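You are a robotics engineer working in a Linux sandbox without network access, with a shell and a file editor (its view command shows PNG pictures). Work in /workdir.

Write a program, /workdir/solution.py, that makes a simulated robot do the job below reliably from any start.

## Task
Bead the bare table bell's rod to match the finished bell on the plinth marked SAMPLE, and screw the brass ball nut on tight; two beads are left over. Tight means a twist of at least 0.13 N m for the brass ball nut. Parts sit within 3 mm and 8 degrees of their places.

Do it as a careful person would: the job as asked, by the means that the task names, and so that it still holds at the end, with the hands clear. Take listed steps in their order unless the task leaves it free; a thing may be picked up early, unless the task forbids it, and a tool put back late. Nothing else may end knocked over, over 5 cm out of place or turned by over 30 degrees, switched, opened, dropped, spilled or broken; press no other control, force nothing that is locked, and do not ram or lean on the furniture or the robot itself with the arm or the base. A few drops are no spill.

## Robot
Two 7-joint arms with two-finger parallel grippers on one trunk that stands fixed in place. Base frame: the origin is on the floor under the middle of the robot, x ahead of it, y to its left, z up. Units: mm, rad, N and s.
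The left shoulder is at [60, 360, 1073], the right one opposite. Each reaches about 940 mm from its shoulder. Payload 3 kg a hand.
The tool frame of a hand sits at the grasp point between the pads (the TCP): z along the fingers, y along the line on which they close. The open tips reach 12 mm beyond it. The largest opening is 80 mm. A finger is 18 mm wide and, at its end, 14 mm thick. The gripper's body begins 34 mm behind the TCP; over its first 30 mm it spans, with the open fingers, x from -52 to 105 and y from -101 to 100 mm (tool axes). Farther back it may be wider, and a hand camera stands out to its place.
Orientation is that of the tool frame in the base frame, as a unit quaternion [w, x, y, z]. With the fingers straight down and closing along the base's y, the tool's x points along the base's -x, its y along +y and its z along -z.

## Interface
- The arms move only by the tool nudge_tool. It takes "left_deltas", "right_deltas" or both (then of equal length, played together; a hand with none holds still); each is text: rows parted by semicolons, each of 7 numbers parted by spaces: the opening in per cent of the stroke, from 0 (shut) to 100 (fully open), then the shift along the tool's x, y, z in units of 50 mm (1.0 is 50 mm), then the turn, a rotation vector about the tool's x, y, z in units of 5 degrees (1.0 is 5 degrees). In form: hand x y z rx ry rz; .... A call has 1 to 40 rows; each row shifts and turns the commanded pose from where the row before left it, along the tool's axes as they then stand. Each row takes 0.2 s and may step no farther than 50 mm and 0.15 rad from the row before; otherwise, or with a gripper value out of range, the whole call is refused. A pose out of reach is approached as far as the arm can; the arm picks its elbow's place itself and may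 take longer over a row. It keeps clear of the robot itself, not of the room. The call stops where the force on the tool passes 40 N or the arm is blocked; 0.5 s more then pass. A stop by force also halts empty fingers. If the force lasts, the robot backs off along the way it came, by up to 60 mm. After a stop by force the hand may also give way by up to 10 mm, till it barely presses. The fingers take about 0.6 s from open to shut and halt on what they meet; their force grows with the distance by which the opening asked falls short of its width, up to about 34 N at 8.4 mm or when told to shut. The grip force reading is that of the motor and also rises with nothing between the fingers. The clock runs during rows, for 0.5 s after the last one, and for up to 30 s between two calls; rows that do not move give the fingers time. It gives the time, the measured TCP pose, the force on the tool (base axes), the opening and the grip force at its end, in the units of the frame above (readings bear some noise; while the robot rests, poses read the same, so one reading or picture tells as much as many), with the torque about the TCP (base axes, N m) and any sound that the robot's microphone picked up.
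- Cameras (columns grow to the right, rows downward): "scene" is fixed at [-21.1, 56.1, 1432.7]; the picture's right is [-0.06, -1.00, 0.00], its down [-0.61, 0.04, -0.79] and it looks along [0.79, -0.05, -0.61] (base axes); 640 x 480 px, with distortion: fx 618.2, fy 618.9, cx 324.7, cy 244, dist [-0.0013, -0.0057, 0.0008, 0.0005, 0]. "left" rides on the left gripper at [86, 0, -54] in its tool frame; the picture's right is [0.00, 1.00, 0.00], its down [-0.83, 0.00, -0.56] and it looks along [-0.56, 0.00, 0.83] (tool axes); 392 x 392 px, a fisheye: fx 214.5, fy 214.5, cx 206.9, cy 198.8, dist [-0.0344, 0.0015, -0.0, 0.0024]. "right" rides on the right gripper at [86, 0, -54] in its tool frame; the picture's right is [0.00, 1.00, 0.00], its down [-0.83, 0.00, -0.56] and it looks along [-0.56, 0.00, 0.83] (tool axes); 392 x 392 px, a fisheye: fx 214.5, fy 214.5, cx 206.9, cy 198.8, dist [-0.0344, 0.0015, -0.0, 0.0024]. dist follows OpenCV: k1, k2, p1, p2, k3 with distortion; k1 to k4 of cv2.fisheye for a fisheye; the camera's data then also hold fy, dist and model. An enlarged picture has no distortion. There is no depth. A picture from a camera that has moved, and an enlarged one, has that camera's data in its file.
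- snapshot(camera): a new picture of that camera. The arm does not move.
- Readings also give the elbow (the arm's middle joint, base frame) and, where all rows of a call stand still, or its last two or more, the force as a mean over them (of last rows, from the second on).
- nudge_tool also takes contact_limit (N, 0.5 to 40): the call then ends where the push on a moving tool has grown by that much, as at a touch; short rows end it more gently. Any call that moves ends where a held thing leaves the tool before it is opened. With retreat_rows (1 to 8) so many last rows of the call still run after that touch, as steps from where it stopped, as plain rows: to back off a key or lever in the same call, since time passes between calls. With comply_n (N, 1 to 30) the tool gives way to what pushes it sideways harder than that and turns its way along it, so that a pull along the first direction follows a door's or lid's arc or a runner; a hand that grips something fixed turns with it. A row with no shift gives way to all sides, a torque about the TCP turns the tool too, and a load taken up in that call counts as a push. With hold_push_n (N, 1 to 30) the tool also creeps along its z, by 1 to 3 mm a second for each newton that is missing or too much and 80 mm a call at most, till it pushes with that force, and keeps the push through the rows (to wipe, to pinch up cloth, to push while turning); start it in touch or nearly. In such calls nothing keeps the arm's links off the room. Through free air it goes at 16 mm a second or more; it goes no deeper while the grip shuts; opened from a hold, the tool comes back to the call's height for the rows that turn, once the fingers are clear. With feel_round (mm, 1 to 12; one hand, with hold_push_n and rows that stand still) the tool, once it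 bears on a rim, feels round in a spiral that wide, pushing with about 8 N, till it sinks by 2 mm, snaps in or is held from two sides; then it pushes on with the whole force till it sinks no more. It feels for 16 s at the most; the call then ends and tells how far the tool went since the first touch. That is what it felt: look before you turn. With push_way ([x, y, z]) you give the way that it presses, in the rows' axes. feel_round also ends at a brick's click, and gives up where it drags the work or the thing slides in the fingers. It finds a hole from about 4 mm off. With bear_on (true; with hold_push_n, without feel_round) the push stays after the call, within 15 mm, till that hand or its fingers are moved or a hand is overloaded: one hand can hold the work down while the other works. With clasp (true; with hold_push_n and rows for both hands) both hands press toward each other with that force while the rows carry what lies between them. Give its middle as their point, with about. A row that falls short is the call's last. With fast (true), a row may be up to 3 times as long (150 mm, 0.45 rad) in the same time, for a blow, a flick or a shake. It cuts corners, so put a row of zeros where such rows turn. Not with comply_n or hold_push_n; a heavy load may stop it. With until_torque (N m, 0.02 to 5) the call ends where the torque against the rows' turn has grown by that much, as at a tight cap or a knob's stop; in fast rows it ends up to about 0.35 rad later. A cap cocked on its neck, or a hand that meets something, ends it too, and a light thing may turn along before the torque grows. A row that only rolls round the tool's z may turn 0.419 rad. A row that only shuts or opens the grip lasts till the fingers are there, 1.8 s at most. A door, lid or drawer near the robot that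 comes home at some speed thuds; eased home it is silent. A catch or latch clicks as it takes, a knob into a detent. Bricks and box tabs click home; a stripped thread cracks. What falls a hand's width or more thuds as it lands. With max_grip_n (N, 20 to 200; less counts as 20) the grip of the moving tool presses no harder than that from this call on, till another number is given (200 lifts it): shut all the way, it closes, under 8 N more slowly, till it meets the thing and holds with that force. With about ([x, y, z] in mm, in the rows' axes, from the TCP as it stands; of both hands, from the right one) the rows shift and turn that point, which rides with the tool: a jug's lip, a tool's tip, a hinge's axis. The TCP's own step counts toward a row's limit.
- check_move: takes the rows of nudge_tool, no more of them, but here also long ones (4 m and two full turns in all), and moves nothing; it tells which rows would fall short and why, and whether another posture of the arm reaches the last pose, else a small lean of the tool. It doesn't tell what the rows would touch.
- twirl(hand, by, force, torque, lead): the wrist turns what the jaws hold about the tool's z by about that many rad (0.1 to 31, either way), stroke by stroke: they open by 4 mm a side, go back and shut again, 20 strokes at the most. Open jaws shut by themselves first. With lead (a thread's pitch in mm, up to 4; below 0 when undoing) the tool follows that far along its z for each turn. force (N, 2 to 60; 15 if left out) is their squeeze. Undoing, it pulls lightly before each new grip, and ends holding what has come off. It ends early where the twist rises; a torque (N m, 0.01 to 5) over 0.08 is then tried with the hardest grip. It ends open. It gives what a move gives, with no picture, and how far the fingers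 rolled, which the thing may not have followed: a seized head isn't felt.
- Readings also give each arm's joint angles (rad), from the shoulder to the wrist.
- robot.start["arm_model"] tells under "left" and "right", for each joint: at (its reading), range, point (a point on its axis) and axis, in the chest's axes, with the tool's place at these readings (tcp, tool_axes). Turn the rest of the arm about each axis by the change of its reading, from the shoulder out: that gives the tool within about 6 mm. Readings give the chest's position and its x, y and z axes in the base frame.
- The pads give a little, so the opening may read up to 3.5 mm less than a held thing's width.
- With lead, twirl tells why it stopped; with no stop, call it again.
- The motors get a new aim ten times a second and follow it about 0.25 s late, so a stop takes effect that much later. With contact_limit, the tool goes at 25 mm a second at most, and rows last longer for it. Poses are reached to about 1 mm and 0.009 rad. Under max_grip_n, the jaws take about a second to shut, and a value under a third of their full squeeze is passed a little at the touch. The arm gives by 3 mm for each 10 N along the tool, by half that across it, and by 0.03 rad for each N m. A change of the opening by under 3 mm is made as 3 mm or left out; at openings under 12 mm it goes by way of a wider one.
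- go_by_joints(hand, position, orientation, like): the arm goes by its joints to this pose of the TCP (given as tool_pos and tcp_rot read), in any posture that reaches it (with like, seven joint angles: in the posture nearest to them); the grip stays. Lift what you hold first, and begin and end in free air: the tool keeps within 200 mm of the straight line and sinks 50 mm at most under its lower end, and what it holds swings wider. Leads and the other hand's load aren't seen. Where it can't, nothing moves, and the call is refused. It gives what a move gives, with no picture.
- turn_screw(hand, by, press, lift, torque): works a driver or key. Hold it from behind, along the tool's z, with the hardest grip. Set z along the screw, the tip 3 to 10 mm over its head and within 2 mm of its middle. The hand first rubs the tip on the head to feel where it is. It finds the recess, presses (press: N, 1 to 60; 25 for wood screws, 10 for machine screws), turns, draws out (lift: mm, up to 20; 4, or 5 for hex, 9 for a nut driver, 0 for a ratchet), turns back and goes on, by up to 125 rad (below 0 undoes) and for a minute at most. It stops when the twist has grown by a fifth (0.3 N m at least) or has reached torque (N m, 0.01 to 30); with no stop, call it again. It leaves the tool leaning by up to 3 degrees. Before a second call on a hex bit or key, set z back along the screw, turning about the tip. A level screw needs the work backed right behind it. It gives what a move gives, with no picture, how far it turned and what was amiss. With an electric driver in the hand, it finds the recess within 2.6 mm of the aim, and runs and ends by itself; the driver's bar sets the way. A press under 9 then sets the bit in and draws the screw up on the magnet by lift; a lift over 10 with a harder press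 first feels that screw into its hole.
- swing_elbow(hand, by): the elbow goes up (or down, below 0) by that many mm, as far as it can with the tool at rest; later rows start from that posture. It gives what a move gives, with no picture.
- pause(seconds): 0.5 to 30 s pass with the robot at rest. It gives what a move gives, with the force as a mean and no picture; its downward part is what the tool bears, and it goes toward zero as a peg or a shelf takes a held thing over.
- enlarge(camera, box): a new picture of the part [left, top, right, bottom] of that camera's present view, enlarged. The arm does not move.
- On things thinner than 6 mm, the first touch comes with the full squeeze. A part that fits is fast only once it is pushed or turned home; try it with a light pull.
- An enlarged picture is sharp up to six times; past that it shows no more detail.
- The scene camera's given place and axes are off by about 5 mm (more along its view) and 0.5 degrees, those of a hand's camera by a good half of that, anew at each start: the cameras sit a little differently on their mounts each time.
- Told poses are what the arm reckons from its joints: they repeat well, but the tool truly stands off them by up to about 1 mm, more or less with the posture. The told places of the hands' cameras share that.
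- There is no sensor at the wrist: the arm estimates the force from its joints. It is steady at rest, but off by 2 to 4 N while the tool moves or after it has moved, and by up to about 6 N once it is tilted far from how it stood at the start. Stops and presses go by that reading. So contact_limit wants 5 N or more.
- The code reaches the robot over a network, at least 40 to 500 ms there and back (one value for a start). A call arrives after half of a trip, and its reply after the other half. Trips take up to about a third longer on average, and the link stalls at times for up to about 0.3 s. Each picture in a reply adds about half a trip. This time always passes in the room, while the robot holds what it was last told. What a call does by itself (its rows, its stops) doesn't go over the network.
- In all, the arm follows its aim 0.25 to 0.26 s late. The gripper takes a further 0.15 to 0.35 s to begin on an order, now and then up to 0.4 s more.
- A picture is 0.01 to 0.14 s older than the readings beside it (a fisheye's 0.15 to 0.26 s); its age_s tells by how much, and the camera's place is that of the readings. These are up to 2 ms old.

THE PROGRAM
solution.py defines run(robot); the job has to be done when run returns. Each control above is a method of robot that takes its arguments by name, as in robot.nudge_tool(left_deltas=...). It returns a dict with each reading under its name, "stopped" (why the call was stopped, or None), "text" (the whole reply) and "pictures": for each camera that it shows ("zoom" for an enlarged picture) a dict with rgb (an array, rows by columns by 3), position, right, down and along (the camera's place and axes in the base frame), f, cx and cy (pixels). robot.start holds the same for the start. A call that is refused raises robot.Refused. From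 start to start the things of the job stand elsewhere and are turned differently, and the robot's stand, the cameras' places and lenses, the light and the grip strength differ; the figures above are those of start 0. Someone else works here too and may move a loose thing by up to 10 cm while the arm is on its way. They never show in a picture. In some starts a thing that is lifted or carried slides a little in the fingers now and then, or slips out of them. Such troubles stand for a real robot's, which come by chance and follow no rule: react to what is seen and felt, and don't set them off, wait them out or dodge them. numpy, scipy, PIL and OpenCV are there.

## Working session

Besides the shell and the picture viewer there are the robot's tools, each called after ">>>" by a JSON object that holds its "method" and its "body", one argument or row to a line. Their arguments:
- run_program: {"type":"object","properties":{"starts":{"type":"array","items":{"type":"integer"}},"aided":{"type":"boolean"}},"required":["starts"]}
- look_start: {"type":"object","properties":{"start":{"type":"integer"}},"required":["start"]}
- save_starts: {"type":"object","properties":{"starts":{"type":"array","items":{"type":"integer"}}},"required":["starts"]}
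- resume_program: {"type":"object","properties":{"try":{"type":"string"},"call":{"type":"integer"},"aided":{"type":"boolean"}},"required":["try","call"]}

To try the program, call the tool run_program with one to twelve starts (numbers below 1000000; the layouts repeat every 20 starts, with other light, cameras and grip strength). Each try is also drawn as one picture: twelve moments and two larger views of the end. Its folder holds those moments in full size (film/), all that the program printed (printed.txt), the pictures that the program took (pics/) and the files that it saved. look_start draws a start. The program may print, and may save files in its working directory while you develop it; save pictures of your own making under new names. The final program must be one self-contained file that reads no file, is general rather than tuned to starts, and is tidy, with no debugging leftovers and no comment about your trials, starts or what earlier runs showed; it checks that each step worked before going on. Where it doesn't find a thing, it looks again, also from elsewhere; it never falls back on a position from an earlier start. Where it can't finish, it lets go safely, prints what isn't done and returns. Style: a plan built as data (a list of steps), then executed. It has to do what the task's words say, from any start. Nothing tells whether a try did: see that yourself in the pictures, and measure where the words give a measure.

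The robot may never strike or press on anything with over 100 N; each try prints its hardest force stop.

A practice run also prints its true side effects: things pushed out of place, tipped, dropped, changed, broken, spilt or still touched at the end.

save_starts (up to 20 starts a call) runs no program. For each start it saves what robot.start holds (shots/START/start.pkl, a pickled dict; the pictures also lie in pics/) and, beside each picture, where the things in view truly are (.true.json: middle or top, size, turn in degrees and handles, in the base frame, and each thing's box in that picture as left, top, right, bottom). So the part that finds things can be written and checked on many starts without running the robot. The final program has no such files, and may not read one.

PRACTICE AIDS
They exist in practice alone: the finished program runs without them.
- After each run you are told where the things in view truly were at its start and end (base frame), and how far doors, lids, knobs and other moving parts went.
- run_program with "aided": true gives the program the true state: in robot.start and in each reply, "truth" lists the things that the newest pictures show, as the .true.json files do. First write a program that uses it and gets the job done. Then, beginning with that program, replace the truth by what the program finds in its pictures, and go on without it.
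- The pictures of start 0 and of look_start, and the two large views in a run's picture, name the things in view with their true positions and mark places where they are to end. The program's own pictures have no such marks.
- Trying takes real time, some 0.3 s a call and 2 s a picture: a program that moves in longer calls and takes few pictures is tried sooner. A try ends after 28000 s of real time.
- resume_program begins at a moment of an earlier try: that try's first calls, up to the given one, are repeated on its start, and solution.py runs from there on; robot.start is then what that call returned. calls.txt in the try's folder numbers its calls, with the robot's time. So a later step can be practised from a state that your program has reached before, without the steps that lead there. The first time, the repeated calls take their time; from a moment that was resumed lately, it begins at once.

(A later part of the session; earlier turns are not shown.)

>>> {"method": "run_program", "body": {
  "starts": [60,64,67,69],
  "aided": true
}}

```text
start 60: the program ran to its end; ended at 701 s after 569 calls; force stops 0; side effects: none; picture: runs/032_start60/film.png
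truly, at the start (base frame, mm): bare table bell middle [611.0, -156.0, 835.0], turned -92.0 degrees; brass collar middle [630.0, 15.0, 773.0], turned 30.0 degrees; large red bead middle [717.0, 90.0, 779.0], turned 21.0 degrees; white disc bead middle [525.0, 36.0, 765.0], turned -93.0 degrees; teal faceted bead middle [683.0, 36.0, 778.0], turned 32.0 degrees; white disc bead middle [716.0, -9.0, 773.0], turned -52.0 degrees; small yellow bead middle [513.0, -56.0, 767.0], turned -92.0 degrees; brass ball nut middle [533.0, -98.0, 770.0], turned 69.0 degrees; finished sample bell middle [599.0, -291.0, 868.0], turned -74.0 degrees; sample plinth middle [599.0, -291.0, 773.0], turned -74.0 degrees; purple faceted bead middle [635.0, 69.0, 778.0], turned -90.0 degrees; green bead board middle [635.0, 15.0, 764.0], turned -90.0 degrees; small blue bead middle [580.0, -38.0, 775.0], turned -90.0 degrees
truly, at the end (base frame, mm): bare table bell middle [611.0, -156.0, 835.0], turned -92.0 degrees; brass collar middle [632.0, 15.0, 773.0], turned 24.0 degrees; large red bead middle [717.0, 90.0, 779.0], turned 21.0 degrees; white disc bead middle [525.0, 36.0, 765.0], turned -93.0 degrees; teal faceted bead middle [683.0, 36.0, 778.0], turned 32.0 degrees; white disc bead middle [716.0, -9.0, 773.0], turned -52.0 degrees; small yellow bead middle [513.0, -56.0, 767.0], turned -92.0 degrees; brass ball nut middle [587.0, -217.0, 770.0], turned 70.0 degrees; purple faceted bead middle [635.0, 69.0, 778.0], turned -90.0 degrees; green bead board middle [635.0, 15.0, 764.0], turned -90.0 degrees; small blue bead middle [580.0, -38.0, 775.0], turned -90.0 degrees; kitchen scale tare button middle [794.0, 25.0, 779.0], slid to -0.0 (shut 0.0, open 2.0); trinket dish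 middle [805.0, -75.0, 772.0], turned -90.0 degrees; kitchen scale middle [880.0, 80.0, 769.0], turned -90.0 degrees; finished sample bell middle [599.0, -291.0, 868.0], turned -74.0 degrees; trinket dish middle [805.0, -195.0, 772.0], turned -90.0 degrees
truly, parts that move: kitchen scale tare button slides from 0 (shut) to 2 (open) mm: -0 at the start, -0 to -0 on the way, -0 at the end
87 GOT ball nut [([533.0, -99.0, 770.0], 0)]
201 GOT ball nut [([532.0, -99.0, 770.0], 1)]
295 fetch ball nut: there is no way to take the ball nut
328 fetch ball nut: there is no way to take the ball nut
384 fetch ball nut: there is no way to take the ball nut
430 GOT brass collar [([630.0, 15.0, 773.0], 0)]
570 GOT brass collar [([629.0, 16.0, 773.0], 0)]
686 GOT brass collar [([632.0, 16.0, 773.0], 0)]

start 64: the program ran to its end; ended at 1438 s after 912 calls; force stops 0; side effects: none; picture: runs/032_start64/film.png
truly, at the start (base frame, mm): bare table bell middle [624.0, -191.0, 835.0], turned 142.0 degrees; brass collar middle [527.0, -12.0, 773.0], turned 38.0 degrees; large red bead middle [596.0, 139.0, 771.0], turned -132.0 degrees; white disc bead middle [542.0, 136.0, 765.0], turned -58.0 degrees; teal faceted bead middle [686.0, 20.0, 770.0], turned -89.0 degrees; white disc bead middle [646.0, -42.0, 773.0], turned 66.0 degrees; small yellow bead middle [465.0, -39.0, 767.0], turned 160.0 degrees; brass ball nut middle [504.0, -246.0, 770.0], turned 0.0 degrees; finished sample bell middle [626.0, -307.0, 868.0], turned -93.0 degrees; purple faceted bead middle [575.0, 49.0, 778.0], turned -90.0 degrees; green bead board middle [575.0, -5.0, 764.0], turned -90.0 degrees; small blue bead middle [521.0, -59.0, 775.0], turned -90.0 degrees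; sample plinth middle [626.0, -307.0, 773.0], turned -93.0 degrees; kitchen scale tare button middle [744.0, 25.0, 779.0], slid to -0.0 (shut 0.0, open 2.0); trinket dish middle [755.0, -195.0, 772.0], turned -90.0 degrees; gift tag middle [780.0, -312.0, 760.0], turned 0.0 degrees
truly, at the end (base frame, mm): bare table bell middle [624.0, -191.0, 835.0], turned 142.0 degrees; brass collar middle [597.0, -43.0, 773.0], turned 41.0 degrees; large red bead middle [596.0, 139.0, 771.0], turned -132.0 degrees; white disc bead middle [542.0, 136.0, 765.0], turned -58.0 degrees; teal faceted bead middle [686.0, 20.0, 770.0], turned -89.0 degrees; white disc bead middle [646.0, -42.0, 773.0], turned 66.0 degrees; small yellow bead middle [465.0, -39.0, 767.0], turned 160.0 degrees; brass ball nut middle [524.0, 37.0, 778.0], turned 0.0 degrees; small blue bead middle [521.0, -59.0, 775.0], turned -90.0 degrees; green bead board middle [575.0, -5.0, 764.0], turned -90.0 degrees; purple faceted bead middle [575.0, 49.0, 778.0], turned -90.0 degrees; kitchen scale tare button middle [744.0, 25.0, 779.0], slid to -0.0 (shut 0.0, open 2.0); trinket dish middle [755.0, -75.0, 772.0], turned -90.0 degrees; finished sample bell middle [626.0, -307.0, 868.0], turned -93.0 degrees; trinket dish middle [755.0, -195.0, 772.0], turned -90.0 degrees; kitchen scale middle [830.0, 80.0, 769.0], turned -90.0 degrees
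truly, parts that move: kitchen scale tare button slides from 0 (shut) to 2 (open) mm: -0 at the start, -0 to -0 on the way, -0 at the end
173 GOT ball nut [([504.0, -247.0, 770.0], 1)]
775 GOT ball nut [([525.0, 36.0, 778.0], 0)]
970 GOT ball nut [([526.0, 38.0, 778.0], 1)]
1035 GOT brass collar [([527.0, -12.0, 773.0], 0)]
1176 GOT brass collar [([527.0, -11.0, 773.0], 0)]
1286 fetch brass collar: the brass collar is no longer where it was
1422 GOT brass collar [([597.0, -43.0, 773.0], 0)]

start 67: the program ran to its end; ended at 797 s after 615 calls; force stops 0; side effects: none; picture: runs/032_start67/film.png
truly, at the start (base frame, mm): bare table bell middle [546.0, -99.0, 835.0], turned 83.0 degrees; brass collar middle [504.0, 223.0, 765.0], turned 47.0 degrees; large red bead middle [561.0, 211.0, 771.0], turned 63.0 degrees; white disc bead middle [507.0, 161.0, 765.0], turned -53.0 degrees; teal faceted bead middle [643.0, 63.0, 770.0], turned 127.0 degrees; white disc bead middle [593.0, -24.0, 773.0], turned -124.0 degrees; small yellow bead middle [420.0, 63.0, 767.0], turned -115.0 degrees; brass ball nut middle [617.0, 183.0, 770.0], turned 74.0 degrees; finished sample bell middle [558.0, -237.0, 868.0], turned -81.0 degrees; sample plinth middle [558.0, -237.0, 773.0], turned -81.0 degrees; trinket dish middle [705.0, -145.0, 772.0], turned -90.0 degrees; gift tag middle [730.0, -262.0, 760.0], turned 0.0 degrees; purple faceted bead middle [525.0, 99.0, 778.0], turned -90.0 degrees; small blue bead middle [471.0, -9.0, 775.0], turned -90.0 degrees; trinket dish middle [705.0, -25.0, 772.0], turned -90.0 degrees; rubber stamp middle [815.0, -125.0, 799.0], turned 0.0 degrees
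truly, at the end (base frame, mm): bare table bell middle [546.0, -99.0, 835.0], turned 83.0 degrees; brass collar middle [506.0, 226.0, 765.0], turned 47.0 degrees; large red bead middle [561.0, 211.0, 771.0], turned 63.0 degrees; white disc bead middle [507.0, 161.0, 765.0], turned -53.0 degrees; teal faceted bead middle [643.0, 63.0, 770.0], turned 127.0 degrees; white disc bead middle [593.0, -24.0, 773.0], turned -124.0 degrees; small yellow bead middle [420.0, 63.0, 767.0], turned -115.0 degrees; brass ball nut middle [482.0, 102.0, 779.0], turned 79.0 degrees; purple faceted bead middle [525.0, 99.0, 778.0], turned -90.0 degrees; green bead board middle [525.0, 45.0, 764.0], turned -90.0 degrees; small blue bead middle [471.0, -9.0, 775.0], turned -90.0 degrees; kitchen scale tare button middle [694.0, 75.0, 779.0], slid to -0.0 (shut 0.0, open 2.0); kitchen scale middle [780.0, 130.0, 769.0], turned -90.0 degrees; trinket dish middle [705.0, -25.0, 772.0], turned -90.0 degrees; bangle middle [860.0, 265.0, 762.0], turned -90.0 degrees; brass ring middle [845.0, 335.0, 762.0], turned -90.0 degrees
truly, parts that move: kitchen scale tare button slides from 0 (shut) to 2 (open) mm: -0 at the start, -0 to -0 on the way, -0 at the end
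211 GOT ball nut [([484.0, 57.0, 778.0], 0)]
442 GOT ball nut [([474.0, 76.0, 779.0], 85)]
569 GOT ball nut [([473.0, 76.0, 779.0], 81)]
626 GOT brass collar [([504.0, 223.0, 765.0], 0)]
676 GOT brass collar [([507.0, 222.0, 765.0], 0)]
782 GOT brass collar [([507.0, 227.0, 765.0], 0)]

start 69: the program ran to its end; ended at 1409 s after 874 calls; force stops 0; side effects: none; picture: runs/032_start69/film.png
truly, at the start (base frame, mm): bare table bell middle [589.0, -61.0, 835.0], turned -89.0 degrees; brass collar middle [474.0, 89.0, 765.0], turned 116.0 degrees; large red bead middle [580.0, 245.0, 771.0], turned 6.0 degrees; white disc bead middle [540.0, 213.0, 765.0], turned 86.0 degrees; teal faceted bead middle [627.0, 115.0, 778.0], turned 136.0 degrees; white disc bead middle [640.0, 55.0, 773.0], turned 149.0 degrees; small yellow bead middle [521.0, 95.0, 775.0], turned -90.0 degrees; brass ball nut middle [478.0, -47.0, 770.0], turned -119.0 degrees; finished sample bell middle [572.0, -181.0, 868.0], turned -115.0 degrees; sample plinth middle [572.0, -181.0, 773.0], turned -115.0 degrees; trinket dish middle [755.0, -95.0, 772.0], turned -90.0 degrees; gift tag middle [780.0, -212.0, 760.0], turned 0.0 degrees; purple faceted bead middle [575.0, 149.0, 778.0], turned -90.0 degrees; rubber stamp middle [865.0, -75.0, 799.0], turned 0.0 degrees; small blue bead middle [521.0, 41.0, 775.0], turned -90.0 degrees; trinket dish middle [755.0, 25.0, 772.0], turned -90.0 degrees
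truly, at the end (base frame, mm): bare table bell middle [589.0, -61.0, 835.0], turned -89.0 degrees; brass collar middle [479.0, 98.0, 765.0], turned 119.0 degrees; large red bead middle [580.0, 245.0, 771.0], turned 6.0 degrees; white disc bead middle [540.0, 213.0, 765.0], turned 86.0 degrees; teal faceted bead middle [627.0, 115.0, 778.0], turned 136.0 degrees; white disc bead middle [640.0, 55.0, 773.0], turned 149.0 degrees; small yellow bead middle [521.0, 95.0, 775.0], turned -90.0 degrees; brass ball nut middle [525.0, 142.0, 779.0], turned 65.0 degrees; small blue bead middle [521.0, 41.0, 775.0], turned -90.0 degrees; purple faceted bead middle [575.0, 149.0, 778.0], turned -90.0 degrees; green bead board middle [575.0, 95.0, 764.0], turned -90.0 degrees; finished sample bell middle [572.0, -181.0, 868.0], turned -115.0 degrees; kitchen scale tare button middle [744.0, 125.0, 779.0], slid to -0.0 (shut 0.0, open 2.0); trinket dish middle [755.0, 25.0, 772.0], turned -90.0 degrees; sample plinth middle [572.0, -181.0, 773.0], turned -115.0 degrees; trinket dish middle [755.0, -95.0, 772.0], turned -90.0 degrees
truly, parts that move: kitchen scale tare button slides from 0 (shut) to 2 (open) mm: -0 at the start, -0 to -0 on the way, -0 at the end
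120 GOT ball nut [([478.0, -47.0, 770.0], 0)]
303 GOT ball nut [([478.0, -48.0, 770.0], 0)]
921 fetch ball nut: the ball nut is no longer where it was
1046 fetch ball nut: the ball nut is no longer where it was
1143 fetch ball nut: the ball nut is no longer where it was
1194 GOT brass collar [([474.0, 88.0, 765.0], 0)]
1247 GOT brass collar [([475.0, 86.0, 765.0], 0)]
1392 GOT brass collar [([479.0, 98.0, 765.0], 0)]
```

```bash
cd /workdir && wc -l src/*.py && cat src/a_core.py src/b_view.py
```

```text
  295 src/a_core.py
  119 src/b_view.py
  241 src/c_parts.py
  265 src/d_scene.py
   97 src/e_poses.py
  510 src/f_job.py
 1527 total
"""Bead the bare table bell like the sample and screw its ball nut on tight.

Units are mm, degrees, N and N m; places are in the robot's base frame.
"""
from collections import namedtuple
from dataclasses import dataclass, field, replace
from functools import cache, cached_property
from itertools import accumulate, dropwhile, groupby, pairwise, permutations, product

import cv2
import numpy as np
from scipy.optimize import least_squares
from scipy.spatial.transform import Rotation

# ---------------------------------------------------------------- geometry

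UP = np.array([0.0, 0.0, 1.0])
Pose = namedtuple("Pose", "pos yaw tilt", defaults=(0.0,))


class Trouble(Exception):
    """A step could not be done."""


def unit(v):
    return v / np.maximum(np.linalg.norm(v, axis=-1, keepdims=True), 1e-9)


def at(place, z):
    """The point above or below a place, at height z."""
    return np.array([place[0], place[1], z], float)


def at_height(pose, z):
    """The pose above or below this one, at height z."""
    return pose._replace(pos=at(pose.pos, z))


def apart(a, b):
    """Horizontal distance between two places."""
    return float(np.hypot(a[0] - b[0], a[1] - b[1]))


def heading(yaw):
    return np.array([np.cos(np.radians(yaw)), np.sin(np.radians(yaw)), 0.0])


def bearing(v):
    return float(np.degrees(np.arctan2(v[1], v[0])))


def wrap(angle):
    return (angle + 180.0) % 360.0 - 180.0


def between(a, b):
    """Angle between two unit vectors."""
    return float(np.degrees(np.arccos(np.clip(a @ b, -1, 1))))


def basis(axis):
    """A rotation matrix whose third column is the axis."""
    x = unit(np.cross([0.0, 1.0, 0.0] if abs(axis[1]) < 0.9 else [1.0, 0.0, 0.0], axis))
    return np.column_stack([x, np.cross(axis, x), axis])


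def attitude(yaw, tilt=0.0):
    """Tool orientation: fingers down, the camera looking toward yaw; a tilt above 0 lifts the camera."""
    ahead, cos, sin = heading(yaw), np.cos(np.radians(tilt)), np.sin(np.radians(tilt))
    return np.column_stack([sin * UP - cos * ahead, heading(yaw + 90.0), -sin * ahead - cos * UP])


def grid(centre, reach, pitch):
    steps = np.arange(-reach, reach + pitch / 2, pitch)
    return centre + np.stack(np.meshgrid(steps, steps, [0.0], indexing="ij"), axis=-1).reshape(-1, 3)


def lattice(xs, ys, zs, pitch):
    axes = [np.linspace(low, high, int(np.ceil(abs(high - low) / pitch)) + 1) for low, high in (xs, ys, zs)]
    return np.stack(np.meshgrid(*axes), axis=-1).reshape(-1, 3)


def ramp(x, zero, one):
    """0 at zero, 1 at one, linear in between."""
    return np.clip((x - zero) / (one - zero), 0.0, 1.0)


def bell_curve(x, width):
    return np.exp(-0.5 * (x / width) ** 2)


# ---------------------------------------------------------------- hands

STROKE = 80.0
FINGER_TIP = 12.0
LOOKOUT = 975.0  # at this height a hand passes over everything on the table
SHOULDER = np.array([60.0, -360.0, 1073.0])  # this and what follows is of the right arm; the left is its mirror image
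PARKING = np.array([380.0, -520.0, 1080.0])
PARKED_JOINTS = [-0.46, -0.6, 0.0, 2.6, 0.0, 1.1, -0.46]
ARM_LENGTH = 700.0  # from the shoulder to the wrist
EASY_REACH = 760.0  # from the shoulder to where the fingers can point straight down
WRIST_BACK, WRIST_RADIUS = 210.0, 57.0  # the wrist's housing, as balls that lie so far behind the TCP,
WRIST_BALLS = [[88, 0, 0], [88, -35, 0], [88, 45, 0], [88, 85, 0], [45, -15, 0], [0, 0, 0]]  # toward shoulder and trunk
WRIST_MIDDLE = 45.0  # yaw, from the arm's bearing, halfway between the wrist's stops
WRIST_PLAY = 152.0
CAMERA_PLACE = np.array([86.0, 0.0, -54.0])
CAMERA_AXES = Rotation.from_euler("YZ", [-34.26, 90.0], degrees=True).as_matrix()


class Link:
    """The robot and its latest readings."""

    def __init__(self, robot):
        self.robot = robot
        self.reply = robot.start

    def call(self, control, **arguments):
        self.reply = getattr(self.robot, control)(**arguments)
        return self.reply


class Hand:
    """One arm with its gripper and camera."""

    def __init__(self, link, side):
        self.link, self.side = link, side
        self.mirror = 1.0 if side == "right" else -1.0
        self.shoulder = SHOULDER * [1.0, self.mirror, 1.0]
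        self.parked = Pose(PARKING * [1.0, self.mirror, 1.0], 0.0)
        self.opening = STROKE
        self.bias = np.zeros(3)  # from the arm's readings to the finer pose that comes with a picture
        self.yaw = 0.0
        self.moved = False
        self.lens = link.robot.start["pictures"][side]
        self.mount = np.zeros(6)  # the camera's true shift (mm) and turn (rad) from its told place
        self.aimed = False
        self.casts = []
        self.held = None  # the part in the fingers, in the tool's frame
        self.taken = None  # the pose in which it was taken
        self.blocked = []  # poses that the fingers did not get down to

    def read(self, name):
        return np.array(self.link.reply[f"{self.side}_{name}"], float)

    @property
    def pos(self):
        return self.read("tool_pos") + self.bias

    @property
    def rot(self):
        return Rotation.from_quat(np.roll(self.read("tcp_rot"), -1)).as_matrix()

    @property
    def width(self):
        return float(self.read("width"))

    @property
    def pose(self):
        rot = self.rot
        yaw = self.yaw + wrap(bearing(rot[:, 1]) - 90.0 - self.yaw)
        return Pose(self.pos, yaw, float(np.degrees(np.arctan2(rot[2, 0], -rot[2, 2]))))

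    def span(self, place):
        return apart(place, self.shoulder)

    def strain(self, pose):
        """From 0 to 1 as the yaw nears the wrist's stops, where the elbow begins to swing aside."""
        return ramp(abs(pose.yaw - self.middle_yaw(pose.pos)), 105.0, 150.0)

    def wrist(self, pose):
        """Where the middles of the wrist's balls may be in that pose; the first one is the joint."""
        along = attitude(pose.yaw, pose.tilt)[:, 2]
        back = pose.pos - WRIST_BACK * along
        side = unit(np.cross(along, self.shoulder - back))
        swings = np.outer([0.0, -1.0, 1.0], UP) * (15.0 + 25.0 * self.strain(pose))
        balls = np.concatenate(WRIST_BALLS @ Rotation.from_rotvec(swings, degrees=True).as_matrix())
        return back + balls @ [np.cross(side, along), self.mirror * side, along]

    def stretch(self, pose):
        """The longest that the arm gets on its way down to the pose."""
        return max(np.linalg.norm(self.wrist(end)[0] - self.shoulder) for end in (pose, at_height(pose, LOOKOUT)))

    def middle_yaw(self, place):
        return bearing(place - self.shoulder) + self.mirror * WRIST_MIDDLE

    def wrist_yaw(self, place, yaw):
        """The yaw as the wrist can take it at that place, or None."""
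        middle = self.middle_yaw(place)
        return middle + wrap(yaw - middle) if abs(wrap(yaw - middle)) <= WRIST_PLAY else None

    def rows(self, poses, step, turn):
        """Rows that lead from the measured pose through the poses."""
        rows, start, pos, rot = [], self.pose, self.pos, self.rot
        for goal in poses:
            way = np.subtract(goal.pos, start.pos)
            angle = np.hypot(goal.yaw - start.yaw, goal.tilt - start.tilt)
            count = int(max(1, np.ceil(np.linalg.norm(way) / step), np.ceil(angle / turn)))
            for share in np.arange(1, count + 1) / count:
                new_pos = start.pos + share * way
                new_rot = attitude(start.yaw + share * (goal.yaw - start.yaw),
                                   start.tilt + share * (goal.tilt - start.tilt))
                twist = Rotation.from_matrix(rot.T @ new_rot).as_rotvec(degrees=True)
                rows.append([*(rot.T @ (new_pos - pos)), *twist])
                pos, rot = new_pos, new_rot
            start = goal
        return rows

    def deltas(self, rows):
        """Rows of shifts (mm) and turns (degrees) as the robot takes them."""
        grip = 100.0 * self.opening / STROKE
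        scaled = np.array(rows, float) / [50, 50, 50, 5, 5, 5]
        return {f"{self.side}_deltas": "; ".join(" ".join(f"{v:.5f}" for v in (grip, *row)) for row in scaled)}

    def nudge(self, rows, turn=0.0, **options):
        """Play rows that change the yaw by turn; returns why they were stopped, or None."""
        for first in range(0, len(rows), 40):
            if stopped := self.link.call("nudge_tool", **self.deltas(rows[first:first + 40]), **options)["stopped"]:
                break
        self.moved = True
        self.yaw += turn / 2
        self.yaw = self.pose.yaw
        return stopped

    def reaches(self, *poses):
        rows = self.rows(poses, 100.0, 25.0)
        return len(rows) <= 40 and "fall short" not in self.link.robot.check_move(**self.deltas(rows))["text"]

    def reaches_down(self, pose):
        return self.reaches(at_height(pose, LOOKOUT), pose)

    def move(self, *poses, touch=None, step=40.0):
        """Go through the poses, with touch only until the push grows by that much; returns a stop's reason."""
        options = {"contact_limit": touch} if touch else {}
        return self.nudge(self.rows(poses, step, 7.0), poses[-1].yaw - self.yaw, **options)

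    def go(self, *poses, **options):
        """Move, where a stop means trouble."""
        if stopped := self.move(*poses, **options):
            raise Trouble(f"the {self.side} hand was stopped: {stopped}")

    def rise(self):
        pose = self.pose
        if pose.pos[2] < LOOKOUT - 5.0:
            self.go(at_height(pose, LOOKOUT), step=25.0)

    def travel(self, pose):
        """Go up, over everything, and to a pose that is as high."""
        self.rise()
        aside = np.cross(heading(bearing(self.pos - self.shoulder)), self.read("elbow") - self.shoulder)[2]
        if (self.held is None and abs(aside) > 80.0) or not self.reaches(pose):
            self.straighten()
            if not self.reaches(pose):
                raise Trouble(f"the {self.side} hand cannot reach {pose.pos.round()}")
        self.go(pose)

    def straighten(self):
        """Go by the joints to the parking place: an elbow that has swung aside comes back on top."""
        parked = self.parked
        self.go(self.pose._replace(pos=at(self.pos + 60.0 * unit(parked.pos - self.pos), max(self.pos[2], LOOKOUT + 65.0))))
        stopped = self.link.call("go_by_joints", hand=self.side, position=parked.pos.tolist(),
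                                 orientation=[0.0, 0.0, 1.0, 0.0], like=PARKED_JOINTS)["stopped"]
        self.moved, self.yaw = True, parked.yaw
        if stopped:
            raise Trouble(f"the {self.side} hand was stopped: {stopped}")

    def settle(self, pose, within=0.3):
        """Work off the last fraction of a millimetre."""
        for _ in range(5):
            if apart(self.pos, pose.pos) <= within and abs(self.pos[2] - pose.pos[2]) <= 0.7:
                break
            self.go(pose)

    def grip(self, opening):
        self.opening = float(np.clip(opening, 0.0, STROKE))
        self.nudge([[0.0] * 6])

    def picture(self, point, radius):
        """An enlarged picture of what lies within radius of the point."""
        rot, lens = self.rot, self.lens
        x, y, z = (rot @ CAMERA_AXES).T @ (point - self.pos - rot @ CAMERA_PLACE)
        off = np.arctan2(np.hypot(x, y), z)
        off *= 1.0 + sum(k * off ** (2 * i + 2) for i, k in enumerate(lens["dist"]))
        middle = np.array([lens["cx"], lens["cy"]]) + lens["f"] * off * unit(np.array([x, y]))
        size = len(lens["rgb"])
        half = int(np.clip(lens["f"] * np.arctan2(radius, np.linalg.norm([x, y, z])), size / 12 + 1, size / 4))
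        u, v = np.clip(middle, half, size - half).astype(int).tolist()
        return self.enlarge([u - half, v - half, u + half, v + half])

    def enlarge(self, box):
        if self.moved:
            self.link.call("pause", seconds=0.8)
            self.moved = False
        view = View(self.link.robot.enlarge(camera=self.side, box=box)["pictures"]["zoom"], self)
        self.bias = view.tool_pos - self.read("tool_pos")
        return view


# ---------------------------------------------------------------- pictures

WOOD_HUE = 34.0
WOOD_BRIGHTNESS = [0.0, 0.40, 0.60, 0.75, 0.85, 0.93, 1.0]
WOOD_SATURATION = [0.55, 0.53, 0.47, 0.41, 0.32, 0.20, 0.10]
HUES = {"red": (-14, 15, 0.45), "teal": (138, 198, 0.3), "blue": (204, 250, 0.25), "purple": (262, 325, 0.25)}


def wood_gains(rgb):
    """The channel gains that give the picture's wood its usual colour, as a list that is empty without wood."""
    image = rgb[::4, ::4].astype(np.float32) / 255.0
    hue, saturation, _ = np.moveaxis(cv2.cvtColor(image, cv2.COLOR_RGB2HSV), -1, 0)
    level = image.mean(axis=-1)
    wood = (hue > 20) & (hue < 48) & (saturation > 0.32) & (saturation < 0.7) & (level > 0.25) & (level < 0.7)
    if wood.mean() < 0.15:
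        return []
    usual = 1.0 - np.outer(np.interp(level[wood], WOOD_BRIGHTNESS, WOOD_SATURATION), [0.0, 1.0 - WOOD_HUE / 60, 1.0])
    gains = np.percentile(usual * image[wood][:, :1] / image[wood], 60, axis=0)
    return [gains / gains.min()]


class View:
    """An enlarged picture from a hand's camera."""

    def __init__(self, picture, hand):
        self.rgb = picture["rgb"]
        self.f, self.middle = picture["f"], np.array([picture["cx"], picture["cy"]], float)
        self.told_place = np.array(picture["position"], float)
        self.told_axes = np.column_stack([picture[k] for k in ("right", "down", "along")]).astype(float)
        self.tool_rot = self.told_axes @ CAMERA_AXES.T
        self.tool_pos = self.told_place - self.tool_rot @ CAMERA_PLACE
        self.remount(hand.mount)
        hand.casts += wood_gains(self.rgb)
        self.gains = np.median(hand.casts, axis=0) if hand.casts else np.ones(3)

    def remount(self, mount):
        self.place = self.told_place + self.told_axes @ mount[:3]
        self.axes = self.told_axes @ Rotation.from_rotvec(mount[3:]).as_matrix()

    def pixels(self, points):
        local = (points - self.place) @ self.axes
        return local[..., :2] / np.maximum(local[..., 2:], 1e-3) * self.f + self.middle

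    def shows(self, points, margin=0.0):
        uv = self.pixels(points)
        return ((uv >= margin) & (uv <= len(self.rgb) - 1 - margin)).all(axis=-1)

    def sample(self, image, points):
        """The image's values where the points appear."""
        uv = np.clip(self.pixels(points), -9, 2 * len(self.rgb)).astype(np.float32).reshape(-1, 2)
        table = np.concatenate([uv, np.zeros((256 - len(uv) % 256, 2), np.float32)]).reshape(-1, 256, 2)
        values = cv2.remap(image, table, None, cv2.INTER_LINEAR, borderMode=cv2.BORDER_REPLICATE)
        return values.reshape(-1, *image.shape[2:])[:len(uv)].reshape(points.shape[:-1] + image.shape[2:])

    def across(self, points):
        """Two unit vectors square to the line of sight at each point."""
        sight = unit(points - self.place)
        side = unit(np.cross(self.axes[:, 1], sight))
        return side, np.cross(sight, side)

    @cached_property
    def smooth(self):
        return cv2.GaussianBlur(np.minimum(self.rgb * self.gains / 255.0, 1.0).astype(np.float32), (0, 0), 0.9)

    @cached_property
    def tones(self):
        """Log brightness and two tints: things differ in these more than shadows do."""
        r, g, b = np.moveaxis(self.smooth, -1, 0)
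        level = (r + g + b) / 3 + 0.08
        return np.dstack([0.6 * np.log(level), 1.2 * (r - g) / level, 1.2 * (g - b) / level])

    @cached_property
    def colours(self):
        """For each colour's name, how far each pixel has it, from 0 to 1."""
        hue, saturation, _ = np.moveaxis(cv2.cvtColor(self.smooth, cv2.COLOR_RGB2HSV), -1, 0)
        hue = (hue + 30.0) % 360.0 - 30.0
        level = self.smooth.mean(axis=-1)

        def hues(low, high):
            return ramp(hue, low - 4, low + 2) * ramp(hue, high + 4, high - 2)

        rich = saturation / np.interp(level, WOOD_BRIGHTNESS, WOOD_SATURATION)
        lit = ramp(level, 0.04, 0.08)
        maps = {name: hues(low, high) * ramp(saturation, least - 0.1, least + 0.05) * lit
                for name, (low, high, least) in HUES.items()}
        maps["gold"] = hues(28, 60) * ramp(rich, 1.22, 1.42) * lit
        maps["white"] = ramp(rich, 0.78, 0.58) * ramp(level, 0.16, 0.28) * (1 - hues(80, 330) * ramp(saturation, 0.1, 0.2))
        maps["felt"] = hues(76, 132) * ramp(saturation, 0.1, 0.18) * ramp(saturation, 0.6, 0.5)
        maps["wood"] = hues(24, 66) * ramp(rich, 0.55, 0.75) * ramp(rich, 1.42, 1.22)
        return {name: image.astype(np.float32) for name, image in maps.items()}

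    def ring(self, colour, points, radius, count=12):
        """The mean of a colour on a ring round each point."""
        side, down = self.across(points)
        turns = np.linspace(0, 2 * np.pi, count, endpoint=False)
        ring = points[:, None] + radius * (np.cos(turns)[:, None] * side[:, None] + np.sin(turns)[:, None] * down[:, None])
        return self.sample(self.colours[colour], ring).mean(axis=1)

    def spot(self, kind, points):
        """How much each point looks like the middle of such a part: its colour inside and not around."""
        inside = self.ring(kind.colour, points, 0.5 * kind.radius, 8) + self.ring(kind.colour, points, 0.75 * kind.radius)
        return inside / 2 - self.ring(kind.colour, points, 1.25 * kind.radius, 16)

    def edges(self, points, normals, reach):
        """For each point, the offset along its normal of the best edge within reach, and that edge's strength."""
        pixel = np.linalg.norm(points[0] - self.place) / self.f
        pitch = max(0.7 * pixel, reach / 16)
        offsets = np.arange(-int(reach / pitch) - 3, int(reach / pitch) + 4) * pitch
        tones = self.sample(self.tones, points[:, None] + offsets[:, None] * normals[:, None])
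        steps = np.linalg.norm(tones[:, 4:] + tones[:, 3:-1] - tones[:, 1:-3] - tones[:, :-4], axis=-1) / 2
        offsets, rows = offsets[2:-2], np.arange(len(points))
        peaks = (steps[:, 1:-1] >= steps[:, :-2]) & (steps[:, 1:-1] >= steps[:, 2:])
        best = 1 + np.argmax(peaks * np.sqrt(steps[:, 1:-1]) * bell_curve(offsets[1:-1], 0.8 * reach), axis=1)
        before, top, after = (steps[rows, best + k] for k in (-1, 0, 1))
        shift = np.clip(0.5 * (after - before) / np.maximum(2 * top - before - after, 1e-6), -1, 1)
        strength = ramp(top, 0.015, 0.12) * peaks[rows, best - 1] * self.shows(points, 2)
        return offsets[best] + shift * pitch, strength
```

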